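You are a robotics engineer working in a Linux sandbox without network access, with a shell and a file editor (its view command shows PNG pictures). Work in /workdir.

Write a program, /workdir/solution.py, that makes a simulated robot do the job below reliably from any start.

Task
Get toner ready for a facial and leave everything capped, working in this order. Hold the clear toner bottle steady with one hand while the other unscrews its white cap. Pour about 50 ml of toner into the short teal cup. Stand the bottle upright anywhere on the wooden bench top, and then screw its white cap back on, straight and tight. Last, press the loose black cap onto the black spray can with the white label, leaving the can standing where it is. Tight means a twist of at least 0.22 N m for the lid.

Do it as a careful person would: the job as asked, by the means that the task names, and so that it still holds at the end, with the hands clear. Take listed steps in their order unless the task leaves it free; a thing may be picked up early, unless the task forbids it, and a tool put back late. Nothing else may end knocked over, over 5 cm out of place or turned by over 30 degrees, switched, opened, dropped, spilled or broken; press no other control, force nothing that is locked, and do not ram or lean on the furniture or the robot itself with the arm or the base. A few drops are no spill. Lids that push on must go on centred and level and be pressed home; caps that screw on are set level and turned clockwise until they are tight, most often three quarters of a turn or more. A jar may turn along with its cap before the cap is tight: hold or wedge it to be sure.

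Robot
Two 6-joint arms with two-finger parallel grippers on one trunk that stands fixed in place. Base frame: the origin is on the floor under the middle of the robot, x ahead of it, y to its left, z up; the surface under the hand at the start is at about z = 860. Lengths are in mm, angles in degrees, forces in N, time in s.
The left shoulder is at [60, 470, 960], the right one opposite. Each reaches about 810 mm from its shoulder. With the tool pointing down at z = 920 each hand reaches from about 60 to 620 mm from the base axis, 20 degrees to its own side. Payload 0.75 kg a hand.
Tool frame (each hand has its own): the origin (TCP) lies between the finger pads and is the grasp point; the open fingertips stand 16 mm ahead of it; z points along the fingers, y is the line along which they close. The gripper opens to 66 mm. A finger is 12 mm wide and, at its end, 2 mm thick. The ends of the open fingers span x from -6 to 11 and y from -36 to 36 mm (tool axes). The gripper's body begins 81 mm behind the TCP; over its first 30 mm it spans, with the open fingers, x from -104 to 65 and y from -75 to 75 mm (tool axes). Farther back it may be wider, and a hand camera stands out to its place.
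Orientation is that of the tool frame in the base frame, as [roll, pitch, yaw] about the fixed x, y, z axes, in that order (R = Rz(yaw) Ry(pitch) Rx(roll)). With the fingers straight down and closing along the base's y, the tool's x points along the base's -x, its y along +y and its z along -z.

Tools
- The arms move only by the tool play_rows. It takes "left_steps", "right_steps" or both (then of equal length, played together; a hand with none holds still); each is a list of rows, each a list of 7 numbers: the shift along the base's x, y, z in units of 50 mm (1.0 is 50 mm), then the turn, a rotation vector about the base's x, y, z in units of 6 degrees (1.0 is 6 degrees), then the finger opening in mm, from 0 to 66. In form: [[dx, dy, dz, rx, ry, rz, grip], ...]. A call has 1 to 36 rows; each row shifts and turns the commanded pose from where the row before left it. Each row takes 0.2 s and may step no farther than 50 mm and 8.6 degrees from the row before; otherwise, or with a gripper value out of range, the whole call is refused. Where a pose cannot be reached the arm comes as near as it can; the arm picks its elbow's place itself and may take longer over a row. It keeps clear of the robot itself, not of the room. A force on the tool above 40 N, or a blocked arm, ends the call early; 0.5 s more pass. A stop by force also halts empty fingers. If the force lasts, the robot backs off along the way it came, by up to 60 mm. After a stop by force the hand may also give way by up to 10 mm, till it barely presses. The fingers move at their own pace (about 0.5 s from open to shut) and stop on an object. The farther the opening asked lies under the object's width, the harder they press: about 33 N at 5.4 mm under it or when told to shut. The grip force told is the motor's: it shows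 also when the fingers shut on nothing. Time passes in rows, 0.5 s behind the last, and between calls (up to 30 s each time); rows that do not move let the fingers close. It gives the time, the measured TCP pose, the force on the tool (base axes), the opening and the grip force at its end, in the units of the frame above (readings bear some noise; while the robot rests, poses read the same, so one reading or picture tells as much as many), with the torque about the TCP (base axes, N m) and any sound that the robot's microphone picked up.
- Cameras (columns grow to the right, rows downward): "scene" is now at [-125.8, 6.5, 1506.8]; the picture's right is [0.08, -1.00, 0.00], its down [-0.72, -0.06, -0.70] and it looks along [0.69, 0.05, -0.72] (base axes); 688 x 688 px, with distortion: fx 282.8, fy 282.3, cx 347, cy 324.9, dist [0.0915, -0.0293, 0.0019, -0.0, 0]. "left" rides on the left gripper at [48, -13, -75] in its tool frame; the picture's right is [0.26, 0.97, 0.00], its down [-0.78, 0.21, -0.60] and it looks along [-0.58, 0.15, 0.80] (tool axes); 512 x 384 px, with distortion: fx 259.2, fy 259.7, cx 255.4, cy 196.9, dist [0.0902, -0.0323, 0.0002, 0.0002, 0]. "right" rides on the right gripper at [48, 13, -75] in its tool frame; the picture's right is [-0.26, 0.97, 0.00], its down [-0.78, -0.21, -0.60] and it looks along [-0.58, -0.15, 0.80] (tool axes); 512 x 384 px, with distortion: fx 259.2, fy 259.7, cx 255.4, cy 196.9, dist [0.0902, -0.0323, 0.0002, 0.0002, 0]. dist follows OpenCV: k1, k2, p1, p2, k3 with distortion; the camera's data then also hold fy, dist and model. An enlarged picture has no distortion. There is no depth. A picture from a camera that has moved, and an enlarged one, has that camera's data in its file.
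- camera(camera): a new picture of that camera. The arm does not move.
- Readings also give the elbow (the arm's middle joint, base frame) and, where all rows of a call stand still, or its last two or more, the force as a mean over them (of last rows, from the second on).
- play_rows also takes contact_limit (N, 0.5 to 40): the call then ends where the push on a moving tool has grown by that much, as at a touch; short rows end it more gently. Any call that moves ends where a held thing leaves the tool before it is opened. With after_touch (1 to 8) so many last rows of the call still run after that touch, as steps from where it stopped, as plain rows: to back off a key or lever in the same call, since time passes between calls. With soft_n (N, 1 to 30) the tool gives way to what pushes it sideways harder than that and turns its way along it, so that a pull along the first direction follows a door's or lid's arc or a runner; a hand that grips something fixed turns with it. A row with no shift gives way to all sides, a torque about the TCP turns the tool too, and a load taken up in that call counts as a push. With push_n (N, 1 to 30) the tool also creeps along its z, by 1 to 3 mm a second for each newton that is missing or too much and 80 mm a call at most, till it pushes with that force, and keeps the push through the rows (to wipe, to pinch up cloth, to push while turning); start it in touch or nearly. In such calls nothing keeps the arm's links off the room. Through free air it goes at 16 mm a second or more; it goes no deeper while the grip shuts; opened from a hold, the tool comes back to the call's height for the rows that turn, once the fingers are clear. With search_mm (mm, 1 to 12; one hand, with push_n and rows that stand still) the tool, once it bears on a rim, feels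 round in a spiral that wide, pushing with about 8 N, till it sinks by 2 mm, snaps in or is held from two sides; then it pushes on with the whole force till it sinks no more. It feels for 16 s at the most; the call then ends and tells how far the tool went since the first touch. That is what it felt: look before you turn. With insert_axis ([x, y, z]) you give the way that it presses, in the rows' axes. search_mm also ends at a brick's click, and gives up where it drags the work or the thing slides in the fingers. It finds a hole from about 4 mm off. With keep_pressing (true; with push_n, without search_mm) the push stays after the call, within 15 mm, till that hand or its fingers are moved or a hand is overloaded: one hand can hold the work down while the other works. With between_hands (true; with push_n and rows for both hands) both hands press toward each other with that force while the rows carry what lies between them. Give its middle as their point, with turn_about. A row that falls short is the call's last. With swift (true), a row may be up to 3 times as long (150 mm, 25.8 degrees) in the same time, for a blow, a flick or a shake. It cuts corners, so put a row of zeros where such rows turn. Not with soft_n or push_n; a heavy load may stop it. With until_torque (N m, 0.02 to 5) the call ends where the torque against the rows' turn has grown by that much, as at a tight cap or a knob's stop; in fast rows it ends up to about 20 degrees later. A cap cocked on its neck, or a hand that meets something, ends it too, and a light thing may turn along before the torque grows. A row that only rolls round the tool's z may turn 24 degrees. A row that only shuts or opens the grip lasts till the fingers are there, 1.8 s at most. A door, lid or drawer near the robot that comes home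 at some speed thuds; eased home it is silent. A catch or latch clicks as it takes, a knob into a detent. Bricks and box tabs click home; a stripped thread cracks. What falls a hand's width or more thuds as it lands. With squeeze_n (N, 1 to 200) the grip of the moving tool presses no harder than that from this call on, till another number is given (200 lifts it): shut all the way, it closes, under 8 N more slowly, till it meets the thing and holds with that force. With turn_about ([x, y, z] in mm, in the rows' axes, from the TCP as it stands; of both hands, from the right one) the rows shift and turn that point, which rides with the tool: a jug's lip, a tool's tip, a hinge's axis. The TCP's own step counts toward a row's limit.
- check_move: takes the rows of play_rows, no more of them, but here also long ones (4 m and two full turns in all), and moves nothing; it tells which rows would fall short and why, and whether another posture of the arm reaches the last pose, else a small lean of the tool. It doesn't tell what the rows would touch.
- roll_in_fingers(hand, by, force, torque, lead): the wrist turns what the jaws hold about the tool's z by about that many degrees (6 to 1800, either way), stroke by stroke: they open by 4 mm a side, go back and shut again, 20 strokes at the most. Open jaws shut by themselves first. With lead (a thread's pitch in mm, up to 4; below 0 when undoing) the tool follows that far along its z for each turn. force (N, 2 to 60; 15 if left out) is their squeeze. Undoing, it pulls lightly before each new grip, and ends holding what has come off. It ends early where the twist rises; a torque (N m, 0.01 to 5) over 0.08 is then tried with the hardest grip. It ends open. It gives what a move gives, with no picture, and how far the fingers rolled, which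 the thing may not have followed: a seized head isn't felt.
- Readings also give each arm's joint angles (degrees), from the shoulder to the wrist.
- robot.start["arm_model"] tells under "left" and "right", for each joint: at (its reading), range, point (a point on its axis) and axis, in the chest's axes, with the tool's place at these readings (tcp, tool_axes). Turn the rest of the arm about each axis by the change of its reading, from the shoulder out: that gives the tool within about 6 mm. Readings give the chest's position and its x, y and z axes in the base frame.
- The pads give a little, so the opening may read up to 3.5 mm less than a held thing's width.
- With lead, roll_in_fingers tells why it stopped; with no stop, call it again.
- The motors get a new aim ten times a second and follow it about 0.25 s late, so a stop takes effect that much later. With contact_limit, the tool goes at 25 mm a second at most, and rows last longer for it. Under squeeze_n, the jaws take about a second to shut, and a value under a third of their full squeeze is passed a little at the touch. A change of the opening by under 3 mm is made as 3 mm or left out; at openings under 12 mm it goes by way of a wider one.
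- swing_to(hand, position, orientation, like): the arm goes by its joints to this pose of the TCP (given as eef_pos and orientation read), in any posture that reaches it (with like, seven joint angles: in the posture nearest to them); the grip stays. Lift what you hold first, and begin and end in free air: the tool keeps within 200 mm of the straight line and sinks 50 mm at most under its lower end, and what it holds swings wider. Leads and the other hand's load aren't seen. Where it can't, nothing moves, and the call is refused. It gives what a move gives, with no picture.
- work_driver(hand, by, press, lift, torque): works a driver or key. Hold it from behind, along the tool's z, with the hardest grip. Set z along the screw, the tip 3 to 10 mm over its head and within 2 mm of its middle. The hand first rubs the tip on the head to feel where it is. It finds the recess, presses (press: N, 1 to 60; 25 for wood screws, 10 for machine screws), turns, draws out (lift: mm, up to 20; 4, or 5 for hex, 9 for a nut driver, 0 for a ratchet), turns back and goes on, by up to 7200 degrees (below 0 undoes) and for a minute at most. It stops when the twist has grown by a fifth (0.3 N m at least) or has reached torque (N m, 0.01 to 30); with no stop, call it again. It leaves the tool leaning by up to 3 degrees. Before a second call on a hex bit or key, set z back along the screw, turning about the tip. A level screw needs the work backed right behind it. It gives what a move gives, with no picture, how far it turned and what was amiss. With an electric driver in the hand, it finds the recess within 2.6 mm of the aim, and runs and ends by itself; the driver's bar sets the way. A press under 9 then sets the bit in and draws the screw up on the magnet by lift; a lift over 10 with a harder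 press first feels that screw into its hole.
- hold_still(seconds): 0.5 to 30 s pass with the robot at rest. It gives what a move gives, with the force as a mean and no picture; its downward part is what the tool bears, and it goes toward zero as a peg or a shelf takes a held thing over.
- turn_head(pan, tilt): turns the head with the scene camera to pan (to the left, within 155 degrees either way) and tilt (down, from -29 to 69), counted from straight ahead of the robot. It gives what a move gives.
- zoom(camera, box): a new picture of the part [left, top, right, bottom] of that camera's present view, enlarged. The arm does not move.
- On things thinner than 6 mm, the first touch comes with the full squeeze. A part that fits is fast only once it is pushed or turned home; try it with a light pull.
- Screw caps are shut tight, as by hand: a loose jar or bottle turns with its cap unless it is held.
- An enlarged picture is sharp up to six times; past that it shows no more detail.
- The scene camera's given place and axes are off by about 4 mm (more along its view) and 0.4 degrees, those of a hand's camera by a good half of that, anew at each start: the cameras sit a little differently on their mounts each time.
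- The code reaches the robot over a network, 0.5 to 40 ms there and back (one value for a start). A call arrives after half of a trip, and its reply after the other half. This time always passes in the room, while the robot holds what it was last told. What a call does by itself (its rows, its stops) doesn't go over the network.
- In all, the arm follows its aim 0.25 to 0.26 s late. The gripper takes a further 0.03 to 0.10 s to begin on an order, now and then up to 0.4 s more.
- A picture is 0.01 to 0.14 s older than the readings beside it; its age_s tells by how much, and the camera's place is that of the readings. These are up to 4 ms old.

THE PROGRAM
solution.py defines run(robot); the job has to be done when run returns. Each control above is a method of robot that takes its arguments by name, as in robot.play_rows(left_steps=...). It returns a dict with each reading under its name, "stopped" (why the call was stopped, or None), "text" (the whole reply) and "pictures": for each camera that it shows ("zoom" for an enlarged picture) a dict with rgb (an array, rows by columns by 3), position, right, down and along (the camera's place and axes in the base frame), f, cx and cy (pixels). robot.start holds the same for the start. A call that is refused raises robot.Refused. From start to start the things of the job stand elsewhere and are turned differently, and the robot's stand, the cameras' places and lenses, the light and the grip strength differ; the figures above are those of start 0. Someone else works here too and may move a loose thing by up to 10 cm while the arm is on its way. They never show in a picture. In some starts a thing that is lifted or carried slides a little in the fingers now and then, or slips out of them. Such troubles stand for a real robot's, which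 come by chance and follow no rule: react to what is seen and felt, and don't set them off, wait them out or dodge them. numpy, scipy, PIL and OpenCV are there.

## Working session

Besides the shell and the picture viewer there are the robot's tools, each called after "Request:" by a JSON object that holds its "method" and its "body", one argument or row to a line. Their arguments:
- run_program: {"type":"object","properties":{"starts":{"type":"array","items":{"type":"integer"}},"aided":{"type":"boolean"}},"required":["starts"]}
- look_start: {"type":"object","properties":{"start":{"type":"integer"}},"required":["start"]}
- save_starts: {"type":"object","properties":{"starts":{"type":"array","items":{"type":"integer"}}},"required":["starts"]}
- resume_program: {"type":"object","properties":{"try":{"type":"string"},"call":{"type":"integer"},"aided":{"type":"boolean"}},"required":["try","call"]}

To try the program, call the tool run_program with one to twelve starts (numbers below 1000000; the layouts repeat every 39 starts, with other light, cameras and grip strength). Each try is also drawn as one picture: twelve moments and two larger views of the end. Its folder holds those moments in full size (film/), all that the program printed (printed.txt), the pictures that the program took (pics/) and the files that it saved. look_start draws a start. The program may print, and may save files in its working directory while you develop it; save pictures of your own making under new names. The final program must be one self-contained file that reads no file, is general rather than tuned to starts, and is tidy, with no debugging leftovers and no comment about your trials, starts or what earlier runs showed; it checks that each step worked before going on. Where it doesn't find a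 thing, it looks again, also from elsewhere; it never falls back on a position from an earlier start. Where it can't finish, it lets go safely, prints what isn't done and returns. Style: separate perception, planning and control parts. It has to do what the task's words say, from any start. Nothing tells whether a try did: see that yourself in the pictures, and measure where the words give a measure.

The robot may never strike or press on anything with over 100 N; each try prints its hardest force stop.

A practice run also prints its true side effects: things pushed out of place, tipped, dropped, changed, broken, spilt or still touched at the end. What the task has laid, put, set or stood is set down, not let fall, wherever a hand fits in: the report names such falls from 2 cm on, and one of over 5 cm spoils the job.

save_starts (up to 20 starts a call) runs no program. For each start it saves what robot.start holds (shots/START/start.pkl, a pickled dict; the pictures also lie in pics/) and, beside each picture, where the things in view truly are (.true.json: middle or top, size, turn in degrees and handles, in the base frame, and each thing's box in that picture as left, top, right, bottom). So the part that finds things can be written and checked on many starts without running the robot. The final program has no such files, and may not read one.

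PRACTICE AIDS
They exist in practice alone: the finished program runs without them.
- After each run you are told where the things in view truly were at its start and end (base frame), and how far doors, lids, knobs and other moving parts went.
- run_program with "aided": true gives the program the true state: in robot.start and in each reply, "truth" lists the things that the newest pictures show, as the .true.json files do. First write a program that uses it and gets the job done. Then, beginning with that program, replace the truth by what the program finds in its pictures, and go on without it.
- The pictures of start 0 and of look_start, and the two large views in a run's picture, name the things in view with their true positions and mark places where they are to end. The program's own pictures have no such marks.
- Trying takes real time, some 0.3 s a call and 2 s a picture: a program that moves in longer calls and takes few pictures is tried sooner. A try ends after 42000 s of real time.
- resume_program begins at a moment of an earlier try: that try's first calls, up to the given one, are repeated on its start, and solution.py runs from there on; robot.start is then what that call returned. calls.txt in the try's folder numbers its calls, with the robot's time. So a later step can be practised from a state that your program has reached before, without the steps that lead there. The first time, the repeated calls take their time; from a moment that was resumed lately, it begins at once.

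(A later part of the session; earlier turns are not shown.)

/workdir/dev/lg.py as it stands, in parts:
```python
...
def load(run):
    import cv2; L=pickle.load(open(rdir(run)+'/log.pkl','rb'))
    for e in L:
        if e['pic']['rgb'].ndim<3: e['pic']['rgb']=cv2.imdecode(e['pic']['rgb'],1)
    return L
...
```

Request:
{"method": "run_program", "body": {
  "starts": [1,3,5,8,11,16],
  "aided": true
}}

```text
start 1: the program ran to its end; ended at 564 s after 542 calls; force stops 2, the hardest at 40 N; side effects: none; picture: runs/045_start1/film.png
truly, at the start (base frame, mm): toner bottle middle [343.0, 37.0, 929.0], turned 26.0 degrees; mixing cup middle [534.0, 366.0, 895.0], turned 109.0 degrees; care bench top top [710.0, 120.0, 860.0], turned -90.0 degrees; deodorant can middle [491.0, -76.0, 921.0], turned -136.0 degrees; lid middle [343.0, 37.0, 992.0], turned 26.0 degrees; deodorant can cap middle [430.0, -150.0, 884.0], turned -90.0 degrees; measuring jug middle [646.0, 173.0, 920.0], turned -80.0 degrees
truly, at the end (base frame, mm): toner bottle middle [330.0, -78.0, 929.0], turned 42.0 degrees; mixing cup middle [534.0, 366.0, 895.0], turned 109.0 degrees; deodorant can middle [489.0, -77.0, 921.0], turned -137.0 degrees
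truly, parts that move: battery tester bay spring contact slides from 0 (shut) to 3 (open) mm: -0 at the start, -0 to -0 on the way, -0 at the end; battery tester switch turns from -7 (shut) to 7 (open) degrees: -7 at the start, -7 to -7 on the way, -7 at the end; right bench top drawer slides from 0 (shut) to 343 (open) mm: 0 at the start, 0 to 0 on the way, 0 at the end; right bench second drawer slides from 0 (shut) to 343 (open) mm: 0 at the start, 0 to 0 on the way, 0 at the end; left bench top drawer slides from 0 (shut) to 343 (open) mm: 0 at the start, 0 to 0 on the way, 0 at the end; ultraviolet steriliser start button slides from 0 (shut) to 3 (open) mm: -0 at the start, -0 to -0 on the way, -0 at the end; battery charger switch turns from -7 (shut) to 7 (open) degrees: -7 at the start, -7 to -7 on the way, -7 at the end; ultraviolet steriliser lid turns from 0 (shut) to 105 (open) degrees: -0 at the start, -0 to -0 on the way, -0 at the end
recap: the open bottle has left the left hand
Done: about 48 ml of toner are in the cup, and bottle and can are capped.

start 3: the program ran to its end; ended at 552 s after 561 calls; force stops 0; side effects: none; picture: runs/045_start3/film.png
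truly, at the start (base frame, mm): toner bottle middle [382.0, 18.0, 929.0], turned 23.0 degrees; mixing cup middle [545.0, 415.0, 895.0], turned -74.0 degrees; care bench top top [660.0, 120.0, 860.0], turned -90.0 degrees; deodorant can middle [456.0, -57.0, 921.0], turned 162.0 degrees; lid middle [382.0, 18.0, 992.0], turned 23.0 degrees; deodorant can cap middle [380.0, -150.0, 884.0], turned -90.0 degrees; measuring jug middle [596.0, 173.0, 920.0], turned -80.0 degrees; rinsing beaker middle [610.0, 30.0, 910.0], turned -90.0 degrees; wax spatula middle [600.0, -115.0, 861.0], turned -94.0 degrees; battery middle [650.0, 219.0, 885.0], turned -90.0 degrees; battery middle [650.0, 251.0, 885.0], turned -90.0 degrees; battery middle [650.0, 283.0, 885.0], turned -90.0 degrees; battery middle [650.0, 315.0, 885.0], turned -90.0 degrees
truly, at the end (base frame, mm): toner bottle middle [311.0, -58.0, 929.0], turned 16.0 degrees; mixing cup middle [545.0, 415.0, 895.0], turned -74.0 degrees; deodorant can middle [458.0, -61.0, 921.0], turned 163.0 degrees; cleaning sponge middle [545.0, -680.0, 877.0]
truly, parts that move: battery tester bay spring contact slides from 0 (shut) to 3 (open) mm: -0 at the start, -0 to -0 on the way, -0 at the end; battery tester switch turns from -7 (shut) to 7 (open) degrees: -7 at the start, -7 to -7 on the way, -7 at the end; wax warmer dial turns from 0 (shut) to 180 (open) degrees: 0 at the start, 0 to 0 on the way, 0 at the end; electric toothbrush button slides from 0 (shut) to 3 (open) mm: -0 at the start, -0 to -0 on the way, -0 at the end; right bench top drawer slides from 0 (shut) to 343 (open) mm: 0 at the start, 0 to 0 on the way, 0 at the end; right bench second drawer slides from 0 (shut) to 343 (open) mm: 0 at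 the start, 0 to 0 on the way, 0 at the end; ultraviolet steriliser start button slides from 0 (shut) to 3 (open) mm: -0 at the start, -0 to -0 on the way, -0 at the end; battery charger switch turns from -7 (shut) to 7 (open) degrees: -7 at the start, -7 to -7 on the way, -7 at the end
Done: about 50 ml of toner are in the cup, and bottle and can are capped.

start 5: the program ran to its end; ended at 80 s after 64 calls; force stops 0; side effects: none; picture: runs/045_start5/film.png
truly, at the start (base frame, mm): toner bottle middle [446.0, 130.0, 929.0], turned 93.0 degrees; mixing cup middle [354.0, 326.0, 895.0], turned -41.0 degrees; deodorant can middle [436.0, 17.0, 921.0], turned -104.0 degrees; lid middle [446.0, 130.0, 992.0], turned 93.0 degrees; deodorant can cap middle [380.0, -150.0, 884.0], turned -90.0 degrees; measuring jug middle [596.0, 173.0, 920.0], turned -80.0 degrees; rinsing beaker middle [610.0, 30.0, 910.0], turned -90.0 degrees; wax spatula middle [600.0, -115.0, 861.0], turned -94.0 degrees; battery middle [650.0, 219.0, 885.0], turned -90.0 degrees; battery middle [650.0, 251.0, 885.0], turned -90.0 degrees
truly, at the end (base frame, mm): toner bottle middle [446.0, 130.0, 929.0], turned 93.0 degrees; mixing cup middle [354.0, 326.0, 895.0], turned -41.0 degrees; care bench top top [660.0, 120.0, 860.0], turned -90.0 degrees; deodorant can middle [436.0, 17.0, 921.0], turned -104.0 degrees; deodorant can cap middle [380.0, -150.0, 884.0], turned -90.0 degrees; lid middle [446.0, 130.0, 992.0], turned 93.0 degrees; wax spatula middle [600.0, -115.0, 861.0], turned -94.0 degrees; blush brush middle [639.0, -194.0, 874.0], turned -85.0 degrees; powder brush middle [640.0, -276.0, 874.0], turned -85.0 degrees; rinsing beaker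 middle [610.0, 30.0, 910.0], turned -90.0 degrees; wax pot middle [692.0, -6.0, 898.0], turned -110.0 degrees
truly, parts that move: battery tester bay spring contact slides from 0 (shut) to 3 (open) mm: -0 at the start, -0 to -0 on the way, -0 at the end; battery tester switch turns from -7 (shut) to 7 (open) degrees: -7 at the start, -7 to -7 on the way, -7 at the end; electric toothbrush button slides from 0 (shut) to 3 (open) mm: -0 at the start, -0 to -0 on the way, -0 at the end; right bench top drawer slides from 0 (shut) to 343 (open) mm: 0 at the start, 0 to 0 on the way, 0 at the end; wax warmer dial turns from 0 (shut) to 180 (open) degrees: 0 at the start, 0 to 0 on the way, 0 at the end
survey: it found no way there; nothing moved
survey: 'NoneType' object has no attribute 'distance'
survey: 'NoneType' object has no attribute 'distance'
survey: 'NoneType' object has no attribute 'distance'
let_go: 'NoneType' object has no attribute 'distance'
let_go: 'NoneType' object has no attribute 'distance'
Not done: finding the things; unscrewing the white cap; pouring the toner; screwing the white cap back on; pressing the black cap onto the can.

start 8: the program ran to its end; ended at 514 s after 490 calls; force stops 0; side effects: none; picture: runs/045_start8/film.png
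truly, at the start (base frame, mm): toner bottle middle [382.0, 11.0, 929.0], turned -147.0 degrees; mixing cup middle [545.0, 309.0, 895.0], turned 158.0 degrees; care bench top top [660.0, 70.0, 860.0], turned -90.0 degrees; deodorant can middle [307.0, -38.0, 921.0], turned 91.0 degrees; lid middle [382.0, 11.0, 992.0], turned -147.0 degrees; deodorant can cap middle [380.0, -200.0, 884.0], turned -90.0 degrees; measuring jug middle [596.0, 123.0, 920.0], turned -80.0 degrees; rinsing beaker middle [610.0, -20.0, 910.0], turned -90.0 degrees; wax spatula middle [600.0, -165.0, 861.0], turned -94.0 degrees
truly, at the end (base frame, mm): toner bottle middle [389.0, -100.0, 929.0], turned 162.0 degrees; mixing cup middle [545.0, 309.0, 895.0], turned 158.0 degrees; deodorant can middle [306.0, -38.0, 921.0], turned 90.0 degrees; cleaning sponge middle [545.0, -730.0, 877.0]
truly, parts that move: battery tester bay spring contact slides from 0 (shut) to 3 (open) mm: -0 at the start, -0 to -0 on the way, -0 at the end; battery tester switch turns from -7 (shut) to 7 (open) degrees: -7 at the start, -7 to -7 on the way, -7 at the end; right bench top drawer slides from 0 (shut) to 343 (open) mm: 0 at the start, 0 to 0 on the way, 0 at the end; wax warmer dial turns from 0 (shut) to 180 (open) degrees: 0 at the start, 0 to 0 on the way, 0 at the end; electric toothbrush button slides from 0 (shut) to 3 (open) mm: -0 at the start, -0 to -0 on the way, -0 at the end; brush washer button button slides from 0 (shut) to 3 (open) mm: -0 at the start, -0 to -0 on the way, -0 at the end; battery charger switch turns from -7 (shut) to 7 (open) degrees: -7 at the start, -7 to -7 on the way, -7 at the end; ultraviolet steriliser start button slides from 0 (shut) to 3 (open) mm: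 -0 at the start, -0 to -0 on the way, -0 at the end
Done: about 50 ml of toner are in the cup, and bottle and can are capped.

start 11: the program ran to its end; ended at 500 s after 472 calls; force stops 0; side effects: none; picture: runs/045_start11/film.png
truly, at the start (base frame, mm): toner bottle middle [348.0, 251.0, 929.0], turned -14.0 degrees; mixing cup middle [500.0, 383.0, 895.0], turned -10.0 degrees; deodorant can middle [476.0, 61.0, 921.0], turned 34.0 degrees; lid middle [348.0, 251.0, 992.0], turned -14.0 degrees; cleaning sponge middle [545.0, -630.0, 877.0]; measuring jug middle [596.0, 223.0, 920.0], turned -80.0 degrees; right bench top drawer middle [438.0, -480.0, 736.0], slid to 0.0 (shut 0.0, open 343.0)
truly, at the end (base frame, mm): toner bottle middle [285.0, -65.0, 929.0], turned -16.0 degrees; mixing cup middle [500.0, 383.0, 895.0], turned -10.0 degrees; deodorant can middle [478.0, 63.0, 921.0], turned 34.0 degrees; cleaning sponge middle [545.0, -630.0, 877.0]
truly, parts that move: right bench top drawer slides from 0 (shut) to 343 (open) mm: 0 at the start, 0 to 0 on the way, 0 at the end; battery tester bay spring contact slides from 0 (shut) to 3 (open) mm: -0 at the start, -0 to -0 on the way, -0 at the end; battery tester switch turns from -7 (shut) to 7 (open) degrees: -7 at the start, -7 to -7 on the way, -7 at the end; wax warmer dial turns from 0 (shut) to 180 (open) degrees: 0 at the start, 0 to 0 on the way, 0 at the end; electric toothbrush button slides from 0 (shut) to 3 (open) mm: -0 at the start, -0 to -0 on the way, -0 at the end; right bench second drawer slides from 0 (shut) to 343 (open) mm: 0 at the start, 0 to 0 on the way, 0 at the end; battery charger switch turns from -7 (shut) to 7 (open)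 degrees: -7 at the start, -7 to -7 on the way, -7 at the end; left bench top drawer slides from 0 (shut) to 343 (open) mm: 0 at the start, 0 to 0 on the way, 0 at the end
Done: about 48 ml of toner are in the cup, and bottle and can are capped.

start 16: the program ran to its end; ended at 492 s after 503 calls; force stops 0; side effects: none; picture: runs/045_start16/film.png
truly, at the start (base frame, mm): toner bottle middle [389.0, 15.0, 929.0], turned -35.0 degrees; mixing cup middle [416.0, 238.0, 895.0], turned -76.0 degrees; deodorant can middle [557.0, -67.0, 921.0], turned -140.0 degrees; lid middle [389.0, 15.0, 992.0], turned -35.0 degrees; deodorant can cap middle [380.0, -150.0, 884.0], turned -90.0 degrees; measuring jug middle [596.0, 173.0, 920.0], turned -80.0 degrees; rinsing beaker middle [610.0, 30.0, 910.0], turned -90.0 degrees; wax spatula middle [600.0, -115.0, 861.0], turned -94.0 degrees; blush brush middle [639.0, -195.0, 874.0], turned -85.0 degrees
truly, at the end (base frame, mm): toner bottle middle [314.0, -58.0, 929.0], turned -42.0 degrees; mixing cup middle [416.0, 238.0, 895.0], turned -76.0 degrees; deodorant can middle [556.0, -68.0, 921.0], turned -140.0 degrees; cleaning sponge middle [545.0, -680.0, 877.0]
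truly, parts that move: battery tester bay spring contact slides from 0 (shut) to 3 (open) mm: -0 at the start, -0 to -0 on the way, -0 at the end; battery tester switch turns from -7 (shut) to 7 (open) degrees: -7 at the start, -7 to -7 on the way, -7 at the end; electric toothbrush button slides from 0 (shut) to 3 (open) mm: -0 at the start, -0 to -0 on the way, -0 at the end; right bench top drawer slides from 0 (shut) to 343 (open) mm: 0 at the start, 0 to 0 on the way, 0 at the end; wax warmer dial turns from 0 (shut) to 180 (open) degrees: 0 at the start, 0 to 0 on the way, 0 at the end; right bench second drawer slides from 0 (shut) to 343 (open) mm: 0 at the start, 0 to 0 on the way, 0 at the end; battery charger switch turns from -7 (shut) to 7 (open) degrees: -7 at the start, -7 to -7 on the way, -7 at the end; ultraviolet steriliser start button slides from 0 (shut) to 3 (open) mm: -0 at the start, -0 to -0 on the way, -0 at the end
Done: about 51 ml of toner are in the cup, and bottle and can are capped.
```

```bash
cd /workdir/dev; cat ../runs/045_start5/dbg.txt | cut -c1-220 | head -40; tail -8 ../runs/045_start5/calls.txt; grep -c swing ../runs/045_start5/calls.txt; grep -n "!\|EXC\|FAKE" ../runs/045_start1/dbg.txt | cut -c1-220
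```

```text
 [0 L0 t0] survey()
 EXC survey Refused('it found no way there; nothing moved')
 [64 L25 t79] let_go()
 EXC let_go AttributeError("'NoneType' object has no attribute 'distance'")
 [64 L25 t79] let_go()
 EXC let_go AttributeError("'NoneType' object has no attribute 'distance'")
 [64 L25 t79] let_go()
 EXC let_go AttributeError("'NoneType' object has no attribute 'distance'")
 [64 L25 t79] let_go()
 EXC let_go AttributeError("'NoneType' object has no attribute 'distance'")
 [64 L25 t79] let_go()
 EXC let_go AttributeError("'NoneType' object has no attribute 'distance'")
 end 64 78.8 [0.2, 0.2, 0.2, 0.3, 0.3, 0.1, 0.3, 0.2, 0.2, 0.1, 0.1, 0.2, 0.1, 0.1, 0.2, 0.1]
 {'name': 'toner bottle', 'centre': [446.0, 130.0, 929.0], 'yaw': 93.0, 'tilt': 0, 'foot_top_z': [860.0, 998.0]}
 {'name': 'lid', 'centre': [446.0, 130.0, 992.0], 'yaw': 93.0, 'tilt': 0, 'foot_top_z': [983.0, 1001.0]}
 {'name': 'mixing cup', 'centre': [354.0, 326.0, 895.0], 'yaw': -41.0, 'tilt': 0, 'foot_top_z': [860.0, 930.0]}
 {'name': 'deodorant can', 'centre': [436.0, 17.0, 921.0], 'yaw': -104.0, 'tilt': 0, 'foot_top_z': [860.0, 982.0]}
 {'name': 'deodorant can cap', 'centre': [380.0, -150.0, 884.0], 'yaw': -90.0, 'tilt': 0, 'foot_top_z': [860.0, 909.0]}
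55 66.5 s hold_still
56 66.5 s camera
57 70.7 s swing_to
58 71.7 s hold_still
59 71.7 s camera
60 77.8 s swing_to
61 78.8 s hold_still
62 78.8 s camera
20
17:    FAKE toner bottle [342.5  40.9 860. ] -> [382. -35. 870.]
62:   FAKE teal cup [532.1 372.2 860. ] -> [487. 370. 870.]
197:   EXC set_down Trouble('the open bottle has left the left hand')
198:  EXC steady_bottle Trouble('the open bottle has left the left hand')
199: EXC recap Trouble('the open bottle has left the left hand')
216:    FAKE white cap [ 357.9 -259.6  860. ] -> [ 367. -320.  870.]
266:    FAKE black cap [ 430.8 -145.   860. ] -> [412. -65. 870.]
279:   FAKE spray can [491.1 -70.6 860. ] -> [ 517. -140.  870.]
306:     ! 486 play_rows stopped in row 2 (right hand): the force on the tool passed its limit at 40 N (the readings are from after the stop); the commanded pose is now the measured one ['stopped in row 2 (right hand): t
307:    EXC lean Stopped('the right arm stopped: stopped in row 2 (right hand): the force on the tool passed its limit at 40 N (the readings are from after the stop); 
324:     ! 512 play_rows stopped in row 2 (right hand): the force on the tool passed its limit at 40 N (the readings are from after the stop); the commanded pose is now the measured one ['stopped in row 2 (right hand): t
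325:    EXC lean Stopped('the right arm stopped: stopped in row 2 (right hand): the force on the tool passed its limit at 40 N (the readings are from after the stop); 
336:     ! 532 play_rows None ['heard: snap']
```

```bash
cd /workdir/dev; for s in 3 8 11 16; do echo == $s; grep -n "!\|EXC\|FAKE\|find" ../runs/045_start$s/dbg.txt | sed 's/  */ /g' | cut -c1-150; done; python3 sm.py 45 | cut -c1-200
```

```text
== 3
17: FAKE toner bottle [381.5 19. 860. ] -> [379. 70. 870.]
19: [76 L35 t97] find(toner bottle)
69: FAKE teal cup [546. 414.5 860. ] -> [514. 355. 870.]
71: [161 L64 t204] find(teal cup)
225: FAKE white cap [ 309.2 -260.3 860. ] -> [ 334. -350. 870.]
227: [337 L155 t336] find(white cap)
292: FAKE black cap [ 378.7 -149.3 860. ] -> [ 409. -200. 870.]
294: [447 L179 t444] find(black cap)
306: FAKE spray can [455. -56.2 860. ] -> [499. -80. 870.]
308: [472 L188 t467] find(spray can)
362: ! 554 play_rows None ['heard: snap']
== 8
17: FAKE toner bottle [385.5 11.7 860. ] -> [447. 55. 870.]
19: [78 L36 t104] find(toner bottle)
61: FAKE teal cup [548.7 311.5 860. ] -> [522. 220. 870.]
63: [170 L65 t226] find(teal cup)
204: FAKE white cap [ 517.2 -221.6 860. ] -> [ 462. -200. 870.]
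206: [331 L152 t354] find(white cap)
262: FAKE black cap [ 384.5 -198.8 860. ] -> [ 297. -245. 870.]
264: [427 L175 t453] find(black cap)
275: FAKE spray can [310. -37.7 860. ] -> [282. -80. 870.]
277: [446 L184 t470] find(spray can)
294: ! 482 play_rows None ['heard: snap']
== 11
18: FAKE toner bottle [345. 255.1 860. ] -> [304. 310. 870.]
20: [78 L36 t102] find(toner bottle)
67: FAKE teal cup [495.6 389.4 860. ] -> [484. 310. 870.]
69: [164 L65 t215] find(teal cup)
207: FAKE white cap [ 310.2 -218.8 860. ] -> [ 274. -275. 870.]
209: [332 L154 t342] find(white cap)
255: FAKE black cap [382.1 -94.9 860. ] -> [394. -20. 870.]
257: [407 L175 t430] find(black cap)
270: FAKE spray can [475.1 67.2 860. ] -> [514. -5. 870.]
272: [440 L193 t464] find(spray can)
284: ! 464 play_rows None ['heard: snap']
== 16
18: FAKE toner bottle [390.5 11.1 860. ] -> [327. 40. 870.]
20: [78 L36 t102] find(toner bottle)
61: FAKE teal cup [419.5 233.9 860. ] -> [432. 280. 870.]
63: [172 L66 t211] find(teal cup)
222: FAKE white cap [ 318.4 -278.9 860. ] -> [ 387. -305. 870.]
224: [345 L158 t334] find(white cap)
281: FAKE black cap [ 380.1 -153.9 860. ] -> [ 387. -215. 870.]
283: [448 L181 t435] find(black cap)
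294: FAKE spray can [558.2 -72.1 860. ] -> [537. -5. 870.]
296: [466 L190 t455] find(spray can)
312: ! 495 play_rows None ['heard: snap']
1 ml 48.32 tilt (88, 93) seat 137 136 133 126 126 126 tw 0.28 0.37 0.35 strokes 1 finds 5 snap 1 lid [0, 0]124.0 t0 cap [0, 0]90.0 t0 end 542 563.8 
       EXC set_down Trouble('the open bottle has left the left hand')
       ! 486 play_rows row 2 (right hand): the force on the tool passed its limit at 40 N 
       ! 512 play_rows row 2 (right hand): the force on the tool passed its limit at 40 N 
3 ml 49.63 tilt (91, 94) seat 138 136 136 136 136 140 140 140 140 140 132 132 132 125 125 125 tw 0.29 0.35 0.41 strokes 1 finds 5 snap 1 lid [0, 0]124.0 t0 cap [0, 0]90.0 t0 end 561 551.5 
5 ml [] tilt [] seat tw strokes 0 finds 0 snap 0 lid [0, 0]123.0 t0 cap [-56, -167]0.0 t0 end 64 78.8 
       EXC survey Refused('it found no way there; nothing moved')
       EXC let_go AttributeError("'NoneType' object has no attribute 'distance'")
       EXC let_go AttributeError("'NoneType' object has no attribute 'distance'")
       EXC let_go AttributeError("'NoneType' object has no attribute 'distance'")
       EXC let_go AttributeError("'NoneType' object has no attribute 'distance'")
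       EXC let_go AttributeError("'NoneType' object has no attribute 'distance'")
8 ml 50.15 tilt (84, 89) seat 137 137 136 136 136 130 130 130 126 126 126 tw 0.32 0.38 0.45 strokes 1 finds 5 snap 1 lid [0, 0]124.0 t0 cap [0, 0]90.0 t0 end 490 513.5 
11 ml 48.06 tilt (90, 93) seat 132 132 132 126 126 126 tw 0.24 0.34 0.35 strokes 1 finds 5 snap 1 lid [0, 0]124.0 t0 cap [0, 0]90.0 t0 end 472 499.4 
16 ml 50.94 tilt (86, 90) seat 137 137 137 137 137 137 137 133 126 126 126 tw 0.28 0.35 0.38 strokes 1 finds 5 snap 1 lid [0, 0]124.0 t0 cap [0, 0]90.0 t0 end 503 491.8 
```

```bash
cd /workdir/dev; sed -n 278,345p ../runs/045_start1/dbg.txt | sed 's/  */ /g' | cut -c1-150; sed -n 188,202p ../runs/045_start1/dbg.txt | sed 's/  */ /g' | cut -c1-150
```

```text
 L176 cap_over_can(right) -> right q[36. 21. 70. -1. 59. 1.] [ 518.6 -138.8 127.2] az36 
 FAKE spray can [491.1 -70.6 860. ] -> [ 517. -140. 870.]
 L178 look(spray can,[ 517. -140. 0.]) -> None true[491. -76. 61.] 
 [447 L178 t471] find(spray can)
 L179 search(spray can,(.),([ 517. -140. 860.])) -> [491.2 -70.6 -0. ] 
 L180 look(spray can,[491.2 -70.6 -0. ]) -> [491. -70.7 0. ] true[491. -76. 61.] 
 L180 cap_over_can(right) -> right q[43. 27. 62. -1. 62. 1.] [492.5 -69.3 127.2] az43 
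 L182 look(spray can,[491. -70.7 0. ]) -> [490.7 -70.7 0. ] true[491. -76. 61.] 
 L183 check_slide(right) -> None grip[20. -0. 30.3] tilt0.3 mid[491. -71.4 157.3] true[492. -76. 157.] 
 L184 look_at_part(black cap's rim,[491.1 -71.5 132.8],(black cap),.) -> [491. -70.2 132.8] true[492. -76. 157.] 
 [458 L184 t476] press_cap(right,[490.8 -71.9],42.82)
 L184 lean(right,2.50) -> None right [491.7 -71.1 130.5] F[6.1 5.8 7.1] w42.1 ff30.3 
 L184 lean(right,2.50) -> None right [490.2 -72.2 126.3] F[-11.4 -11.1 -1.2] w42.1 ff31.1 
 L184 lean(right,2.50) -> None right [490.9 -71.8 126.4] F[-2.4 -2.2 4.8] w42.1 ff30.5 
 L184 lean(right,2.50) -> None right [491. -71.9 126.4] F[-1.1 0.3 10.3] w42.1 ff30.0 
 L184 lean(right,2.50) -> None right [491. -71.9 126.3] F[-6. -4.7 7.4] w42.1 ff30.7 
 L184 lean(right,2.50) -> None right [491.1 -71.8 126.4] F[-13. -12.5 5.3] w42.1 ff30.3 
 L184 lean(right,2.50) -> None right [491.2 -71.8 126.3] F[-9.2 -6.7 11. ] w42.1 ff30.3 
 L184 lean(right,2.50) -> None right [491.1 -71.7 126.3] F[-7.3 -5. 15.6] w42.1 ff30.4 
 L184 lean(right,2.50) -> None right [491. -71.8 126.3] F[-4.1 -5.4 17.6] w42.1 ff30.3 
 L184 lean(right,2.50) -> None right [491.1 -71.8 126.3] F[ 1.7 1.8 23.4] w42.1 ff30.7 
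 L184 lean(right,2.50) -> None right [491.1 -71.9 126.3] F[ 2.6 2. 25.8] w42.1 ff30.3 
 L184 lean(right,2.50) -> None right [491.1 -71.9 126.3] F[ 3.1 4.1 29.4] w42.1 ff30.5 
 L184 lean(right,2.50) -> None right [491.2 -71.9 126.3] F[ 3.3 2.4 30.4] w42.1 ff30.9 
 L184 lean(right,2.50) -> None right [491.2 -71.9 126.3] F[-5.1 -3.8 27.5] w42.1 ff31.0 
 L184 lean(right,2.50) -> None right [491.2 -71.9 126.3] F[-5.3 -3.7 29.2] w42.1 ff30.3 
 L184 lean(right,2.50) -> None right [491.2 -71.9 126.3] F[-0.6 0.5 34.5] w42.1 ff30.1 
 L184 lean(right,2.50) -> None right [491.3 -71.9 126.3] F[-8.2 -8.5 30.7] w42.1 ff30.3 
 ! 486 play_rows stopped in row 2 (right hand): the force on the tool passed its limit at 40 N (the readings are from after the stop); the commanded p
 EXC lean Stopped('the right arm stopped: stopped in row 2 (right hand): the force on the tool passed its limit at 40 N (the readings are from after t
 [486 L184 t504] lift(right,4)
 L185 check_slide(right) -> None grip[20. -0. 30.3] tilt0.2 mid[491.8 -71.7 121.4] true[493. -76. 122.] 
 [488 L185 t504] press_cap(right,[493.3 -71.9],42.82)
 L185 lean(right,2.50) -> None right [496.5 -70.3 134.9] F[2.6 2.3 4.2] w42.1 ff30.9 
 L185 lean(right,2.50) -> None right [495.8 -71.9 131.5] F[-0.6 0.1 4.5] w42.1 ff30.4 
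 L185 lean(right,2.50) -> None right [495.4 -71.4 128.7] F[-2.9 -2.5 2.5] w42.1 ff30.4 
 L185 lean(right,2.50) -> None right [495.6 -71.6 126.2] F[-3.5 -3.2 4.9] w42.1 ff30.4 
 L185 lean(right,2.50) -> None right [495.7 -71.5 126.1] F[ 4. 4.3 12.2] w42.1 ff30.3 
 L185 lean(right,2.50) -> None right [495.7 -71.7 126.1] F[ 6.6 6.2 14.6] w42.1 ff30.5 
 L185 lean(right,2.50) -> None right [495.7 -71.7 126.1] F[ 3.1 1.9 13.1] w42.1 ff30.8 
 L185 lean(right,2.50) -> None right [495.6 -71.6 126.1] F[10.7 10.3 20.4] w42.1 ff30.2 
 L185 lean(right,2.50) -> None right [495.6 -71.6 126.1] F[ 9. 8.3 19.8] w42.1 ff30.1 
 L185 lean(right,2.50) -> None right [495.7 -71.6 126.1] F[-3.1 -2. 16.4] w42.1 ff30.2 
 L185 lean(right,2.50) -> None right [495.6 -71.7 126.1] F[ 0.2 0. 19.9] w42.1 ff30.8 
 L185 lean(right,2.50) -> None right [495.7 -71.7 126.1] F[ 1.5 2.2 23.4] w42.1 ff30.1 
 L185 lean(right,2.50) -> None right [495.6 -71.7 126.1] F[-6.3 -6.7 19.7] w42.1 ff30.5 
 ! 512 play_rows stopped in row 2 (right hand): the force on the tool passed its limit at 40 N (the readings are from after the stop); the commanded p
 EXC lean Stopped('the right arm stopped: stopped in row 2 (right hand): the force on the tool passed its limit at 40 N (the readings are from after t
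 [512 L185 t526] lift(right,4)
 L186 check_slide(right) -> None grip[19.7 -0. 29.6] tilt0.4 mid[495.5 -72.2 119.9] true[497. -76. 120.] 
 [514 L186 t527] press_cap(right,[488.3 -71.9],42.82)
 L186 lean(right,2.50) -> None right [490.5 -70.5 135.1] F[6.1 4. 5.7] w42.1 ff30.2 
 L186 lean(right,2.50) -> None right [489.6 -71.1 132.8] F[-1.6 -2.3 1.8] w42.1 ff30.5 
 L186 lean(right,2.50) -> None right [489.6 -71.1 130.2] F[2. 1.4 5.2] w42.1 ff30.4 
 L186 lean(right,2.50) -> None right [489.6 -71.4 127.8] F[1. 0.2 6.4] w42.1 ff30.5 
 L186 lean(right,2.50) -> None right [489.7 -71.5 127.7] F[-0.1 -1.4 7.6] w42.1 ff31.0 
 L186 lean(right,2.50) -> None right [489.6 -71.5 127.6] F[ 5.9 5. 15.2] w42.1 ff30.2 
 L186 lean(right,2.50) -> None right [489.6 -71.5 127.6] F[ 4.7 3.6 14.9] w42.1 ff30.4 
 ! 532 play_rows None ['heard: snap']
 L186 lean(right,2.50) -> None right [489.7 -71.5 127.3] F[ 5.7 3.1 15.9] w42.1 ff30.1 
 [533 L186 t546] release(right,58)
 [535 L186 t549] let_go()
 L188 look(capped can,[490.7 -70.7 0. ]) -> [489.4 -71.9 0. ] true[489. -77. 61.] 
 end 542 563.8 [0.2, 0.2, 0.2, 0.2, 0.2, 0.2, 0.4, 0.3, 0.1, 0.1, 0.2, 0.2, 0.1, 0.2, 0.2, 0.1, 0.2]
 {'name': 'toner bottle', 'centre': [330.0, -78.0, 929.0], 'yaw': 42.0, 'tilt': 0, 'foot_top_z': [860.0, 998.0]}
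 {'name': 'lid', 'centre': [330.0, -78.0, 993.0], 'yaw': -65.0, 'tilt': 0, 'foot_top_z': [984.0, 1002.0]}
 {'name': 'mixing cup', 'centre': [534.0, 366.0, 895.0], 'yaw': 109.0, 'tilt': 0, 'foot_top_z': [860.0, 930.0]}
 {'name': 'deodorant can', 'centre': [489.0, -77.0, 921.0], 'yaw': -137.0, 'tilt': 0, 'foot_top_z': [860.0, 982.0]}
 L134 measure() -> 45.19 t299.3 tilt92.9 
 level 23.9 contrast 0.55
 L135 measure() -> 47.53 t300.1 tilt92.7 
 level 24.2 contrast 0.55
 L136 measure() -> 48.32 t305.5 tilt0.2 
 [310 L136 t316] recap()
 [310 L136 t316] steady_bottle()
 [310 L136 t316] set_down(left,.)
 L137 work_spot() -> left q[ 63. 29. 104. 2. -35. -1.] [337. -79.4 65.2] az-63 
 EXC set_down Trouble('the open bottle has left the left hand')
 EXC steady_bottle Trouble('the open bottle has left the left hand')
 EXC recap Trouble('the open bottle has left the left hand')
 [315 L138 t329] let_go()
 [316 L138 t331] release(left,66.00)
 [320 L138 t339] recap()
```

```bash
cd /workdir/dev; python3 - <<'EOF'
import pickle,numpy as np,glob
np.set_printoptions(suppress=True,precision=0,linewidth=200)
for d in ('045_start5','045_start3'):
    L=pickle.load(open(f'/workdir/runs/{d}/log.pkl','rb'))
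    for e in L[8:27]:
        if e['cam'] in('left','right'): print(e['tag'],e['cam'],e['q'][e['cam']],e['tool'][e['cam']][0],round(e['t'],1))
    print()
EOF
grep -n swing ../runs/045_start5/calls.txt | tail -12 | tr '\n' ';'; sed -n 1,202p src/b_bench.py | sed -n 100,202p
```

```text
13:survey left [-41. -29. 100.   0. 110. -28.] [ 203.  592. 1147.] 7.8
16:survey left [-2. -8. 88. -2. 93.  4.] [ 398.  481. 1125.] 10.9
19:survey left [27. -8. 96. -2. 96. 63.] [ 333.  329. 1082.] 14.1
22:survey left [ 59.  27.  47.  -2. 109.   4.] [ 302.   62. 1083.] 17.5
25:survey left [ 41.  20.  62.  -2.  94. -86.] [ 422.  156. 1071.] 21.0
28:survey left [58. 26. 49. -2. 98. 94.] [ 330.   40. 1083.] 25.8
31:survey left [ 60.   4.  96. 122. -31. 148.] [ 404.   56. 1112.] 30.8
34:survey left [  28.  -20.  124. -108.  -41. -143.] [ 333.  178. 1121.] 37.9
37:survey left [  15.  -14.  107.   25.   51. -157.] [ 438.  301. 1104.] 43.0
41:survey right [-40. -29. 100.  -0. 109. -28.] [ 203. -592. 1147.] 48.1
44:survey right [-2. -9. 88.  0. 92. -0.] [ 397. -480. 1125.] 51.1
47:survey right [ 26. -10.  96.   6.  94.  62.] [ 333. -329. 1083.] 54.5
50:survey right [ 58.  26.  47.   6. 107.   2.] [ 301.  -61. 1084.] 57.9
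53:survey right [ 39.  19.  62.   6.  91. -88.] [ 423. -156. 1070.] 61.6
56:survey right [56. 26. 49.  6. 96. 92.] [ 331.  -41. 1083.] 66.5
59:survey right [ 58.   4.  97. 130. -33. 147.] [ 403.  -55. 1110.] 71.7
62:survey right [  26.  -20.  124. -100.  -44. -145.] [ 334. -177. 1120.] 78.8

13:survey left [-40. -29. 100.  -0. 109. -28.] [ 204.  592. 1147.] 7.7
16:survey left [-3. -8. 88.  2. 92.  2.] [ 398.  481. 1126.] 10.9
19:survey left [26. -9. 95.  2. 95. 61.] [ 334.  329. 1083.] 14.0
22:survey left [ 59.  27.  47.   2. 107.   2.] [ 301.   61. 1084.] 17.4
25:survey left [ 40.  20.  62.   2.  92. -88.] [ 422.  157. 1070.] 21.0
28:survey left [57. 26. 49.  2. 96. 91.] [ 330.   41. 1084.] 25.7
31:survey left [ 59.   4.  96. 126. -32. 146.] [ 404.   55. 1110.] 30.7
34:survey left [  27.  -20.  123. -104.  -42. -145.] [ 334.  178. 1120.] 37.8
37:survey left [  14.  -14.  107.   30.   50. -159.] [ 438.  301. 1104.] 42.9
41:survey right [-40. -29. 100.  -0. 109. -28.] [ 204. -592. 1147.] 48.1
44:survey right [-2. -9. 88. -0. 92. -0.] [ 398. -480. 1125.] 51.1
47:survey right [29. -9. 96. -3. 94. 63.] [ 334. -329. 1082.] 54.5
50:survey right [ 61.  27.  46.  -3. 107.   3.] [ 301.  -61. 1083.] 58.0
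53:survey right [ 42.  20.  62.  -3.  91. -88.] [ 422. -156. 1071.] 61.7
56:survey right [59. 26. 49. -3. 96. 92.] [ 331.  -41. 1083.] 66.5
59:survey right [ 61.   4.  96. 121. -33. 147.] [ 403.  -55. 1111.] 71.7
62:survey right [  29.  -20.  124. -110.  -43. -144.] [ 333. -178. 1121.] 78.8

29:29 29.8 s swing_to;32:32 36.8 s swing_to;35:35 42.0 s swing_to;38:38 46.1 s swing_to;39:39 47.1 s swing_to;42:42 50.1 s swing_to;45:45 53.5 s swing_to;48:48 56.9 s swing_to;51:51 60.6 s swing_to;54:54 65.5 s swing_to;57:57 70.7 s swing_to;60:60 77.8 s swing_to;            if good.sum() < 5:
                return None
            x = least_squares(lambda x: np.r_[misfit(x)[good].ravel(), x / [15, 15, 15, 4, 4, 4]], x, loss="soft_l1").x
            good = np.linalg.norm(misfit(x), axis=1) < 0.6 * tolerance
        return view.at(Pose(view.pose.p + x[:3], turn(x[3:]) @ view.pose.R))

    def _align_pixels(self, view):
        """Gauss-Newton on the grain itself. Gives the view, its correlation and the bench points used."""
        grain, mask = self._flatten(view)
        mask = cv2.erode((mask & self.mask).astype(np.uint8), square(3))[::2, ::2] > 0
        count = mask.sum() // 100 * 100
        if count < 3500:
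            return view, 0.0, None
        values = grain[::2, ::2][mask][:count]
        rays = self.points[::2, ::2][mask][:count] - view.pose.p
        origin, rotation = view.pose.p, np.eye(3)
        for _ in range(15):
            hits = meet_level(origin, rays @ rotation.T, BENCH_Z)
            cells = (hits - self.points[0, 0]).astype(np.float32).reshape(-1, 100, 3)
            found = cv2.remap(self.slopes, cells[..., 1], cells[..., 0], cv2.INTER_LINEAR).reshape(-1, 3)
            arms = hits - origin
            slope = np.c_[found[:, 1:], -(found[:, 1:] * arms[:, :2]).sum(1) / arms[:, 2]]
            jacobian = np.c_[slope, np.radians(np.cross(arms, slope))]
            misfit = values - found[:, 0]
            weighted = jacobian / (1 + (misfit[:, None] / 0.8) ** 2)
            step = 1.5 * np.linalg.solve(weighted.T @ jacobian + np.eye(6), weighted.T @ misfit)
            origin, rotation = origin + step[:3], turn(step[3:]) @ rotation
            if np.abs(step).max() < 0.01:
                break
        return view.at(Pose(origin, rotation @ view.pose.R)), np.corrcoef(values, found[:, 0])[0, 1], hits

    def tie(self, view):
        """Rays to the same bench points from a hand camera (its own axes) and from the scene camera."""
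        for search, twists, tolerance in ((70, np.arange(-10, 10.1, 2.5), 6), (14, [0], 3)):
            view = self._align_patches(view, search, twists, tolerance)
            if view is None:
                return None
        for _ in range(2):
            view, correlation, hits = self._align_pixels(view)
        if correlation < 0.55:
            return None
        hits = hits[np.linspace(0, len(hits) - 1, 41).astype(int)]
        return (hits - view.pose.p) @ view.pose.R, hits - self.eye


class Calibration:
    """Finds the errors of both arms and all cameras from hand pictures tied to the grain map."""

    Tie = namedtuple("Tie", "hand joints given hand_rays scene_rays")
    SCENE_SPREAD = np.r_[[4.0] * 3, [0.4] * 3]

    def __init__(self, arms):
        self.arms = arms
        self.scene_error = np.zeros(6)
        self.grain_map = None
        self.ties = []

    def scene_view(self, picture):
        view = View(picture)
        return view.at(Pose(view.given.p + self.scene_error[:3], turn(self.scene_error[3:]) @ view.given.R))

    def hand_view(self, hand, joints, picture):
        view = View(picture)
        return view.at(self.arms[hand].camera_pose(joints, view.given))

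    def add(self, hand, joints, picture):
        """Uses a hand picture if its bench can be matched."""
        view = self.hand_view(hand, joints, picture)
        rays = self.grain_map.tie(view)
        if rays is not None:
            self._fit(self.ties + [self.Tie(hand, joints, view.given, *rays)])

    def weed(self):
        """Drops pictures that were matched to the wrong grain: those without which the others agree."""
        for _ in range(3):
            if any(self.misfit(tie, self.scene_error, self.arms[tie.hand].error).std() > 0.9 for tie in self.ties):
                self._fit(min([self.ties[:k] + self.ties[k + 1:] for k in range(len(self.ties))], key=self._fit))

    def count(self, hand):
        return sum(tie.hand == hand for tie in self.ties)

    def misfit(self, tie, scene_error, arm_error):
        camera = self.arms[tie.hand].camera_pose(tie.joints, tie.given, arm_error)
        by_hand = meet_level(camera.p, tie.hand_rays @ camera.R.T, BENCH_Z)
        by_scene = meet_level(self.grain_map.eye + scene_error[:3], tie.scene_rays @ turn(scene_error[3:]).T, BENCH_Z)
        return (by_hand - by_scene)[:, :2].ravel()

    def _fit(self, ties):
        """Adopts these ties and the errors that explain them best; gives what is left unexplained."""
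        spread = np.r_[self.SCENE_SPREAD, Arm.ERROR_SPREAD, Arm.ERROR_SPREAD]
        parts = {"left": slice(6, 24), "right": slice(24, 42)}

        def residuals(x):
            return np.concatenate([self.misfit(tie, x[:6], x[parts[tie.hand]]) / 1.5 for tie in ties] + [x / spread])

        fit = least_squares(residuals, np.r_[self.scene_error, self.arms["left"].error, self.arms["right"].error],
                            x_scale=spread, max_nfev=6)
        self.ties, self.scene_error = ties, fit.x[:6]
        for hand in HANDS:
            self.arms[hand].error = fit.x[parts[hand]]
        return fit.cost
```

```bash
cd /workdir/dev; python3 - <<'EOF'
import pickle,numpy as np,cv2
np.set_printoptions(suppress=True,precision=1,linewidth=200)
ims=[]
for d,idx in (('044_start1015',range(35,41)),('045_start1',range(134,140))):
    L=pickle.load(open(f'/workdir/runs/{d}/log.pkl','rb'))
    row=[]
    for i in idx:
        e=L[i]; tr=[t for t in (e['truth'] or []) if t['name']=='toner bottle']
        print(i,e['tag'],e['cam'],e['w'],e['tool']['left'][0],round(e['t'],1),tr and (tr[0]['centre'],tr[0]['tilt']))
        row.append(cv2.resize(cv2.imdecode(e['pic']['rgb'],1)[...,::-1],(300,300)))
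    ims.append(np.hstack(row))
cv2.imwrite('v.png',np.vstack(ims))
EOF
sed -n 82,92p ../runs/044_start1015/calls.txt | tr '\n' ';'; echo; sed -n 309,321p ../runs/045_start1/calls.txt | tr '\n' ';'
```

```text
35 78:steady_bottle/take/look scene_zoom {'left': 66.0, 'right': 66.0} [300.4 105.6 956.5] 103.5 []
36 83:steady_bottle/lift/check_grip scene_zoom {'left': 47.9, 'right': 66.0} [342.8  41.5 951.1] 109.5 []
37 84:steady_bottle/set_down/doubtful scene_zoom {'left': 47.9, 'right': 66.0} [342.8  41.5 951.1] 109.5 []
38 87:steady_bottle/set_down/doubtful scene_zoom {'left': 41.2, 'right': 66.0} [337.1 -78.2 975.8] 118.9 []
39 92:uncap/steady_bottle/doubtful scene_zoom {'left': 66.0, 'right': 66.0} [ 224.   563.3 1147.4] 127.7 []
40 93:uncap/steady_bottle/look scene_zoom {'left': 66.0, 'right': 66.0} [ 224.   563.3 1147.4] 127.7 []
134 305:pour/run_toner/measure right_zoom {'left': 44.5, 'right': 46.3} [547.6 450.6 967.3] 300.1 ([542.0, 440.0, 967.0], 92)
135 308:pour/measure right_zoom {'left': 44.5, 'right': 46.3} [551.2 467.3 946.8] 305.5 ([547.0, 463.0, 952.0], 2)
136 311:steady_bottle/set_down/doubtful scene_zoom {'left': 44.5, 'right': 46.3} [552.5 468.  947.8] 316.0 ([549.0, 463.0, 953.0], 2)
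137 315:steady_bottle/set_down/doubtful scene_zoom {'left': 43.9, 'right': 46.3} [336.8 -79.  955.9] 328.9 ([332.0, -74.0, 959.0], 1)
138 321:recap/steady_bottle/doubtful scene_zoom {'left': 66.0, 'right': 66.0} [ 224.2  561.8 1145.3] 339.1 ([331.0, -77.0, 929.0], 0)
139 322:recap/steady_bottle/look scene_zoom {'left': 66.0, 'right': 66.0} [ 224.2  561.8 1145.3] 339.1 ([331.0, -77.0, 929.0], 0)
82 109.5 s play_rows;83 109.6 s zoom;84 109.8 s zoom;85 112.6 s play_rows;86 118.9 s play_rows;87 119.0 s zoom;88 120.4 s play_rows;89 122.3 s play_rows;90 123.5 s play_rows;91 127.7 s swing_to;92 127.8 s zoom;
309 313.4 s play_rows;310 316.0 s play_rows;311 316.0 s zoom;312 319.3 s play_rows;313 327.2 s play_rows;314 328.9 s play_rows;315 328.9 s zoom;316 331.3 s play_rows;317 332.6 s play_rows;318 334.6 s play_rows;319 335.7 s play_rows;320 339.1 s swing_to;321 339.1 s zoom;
```

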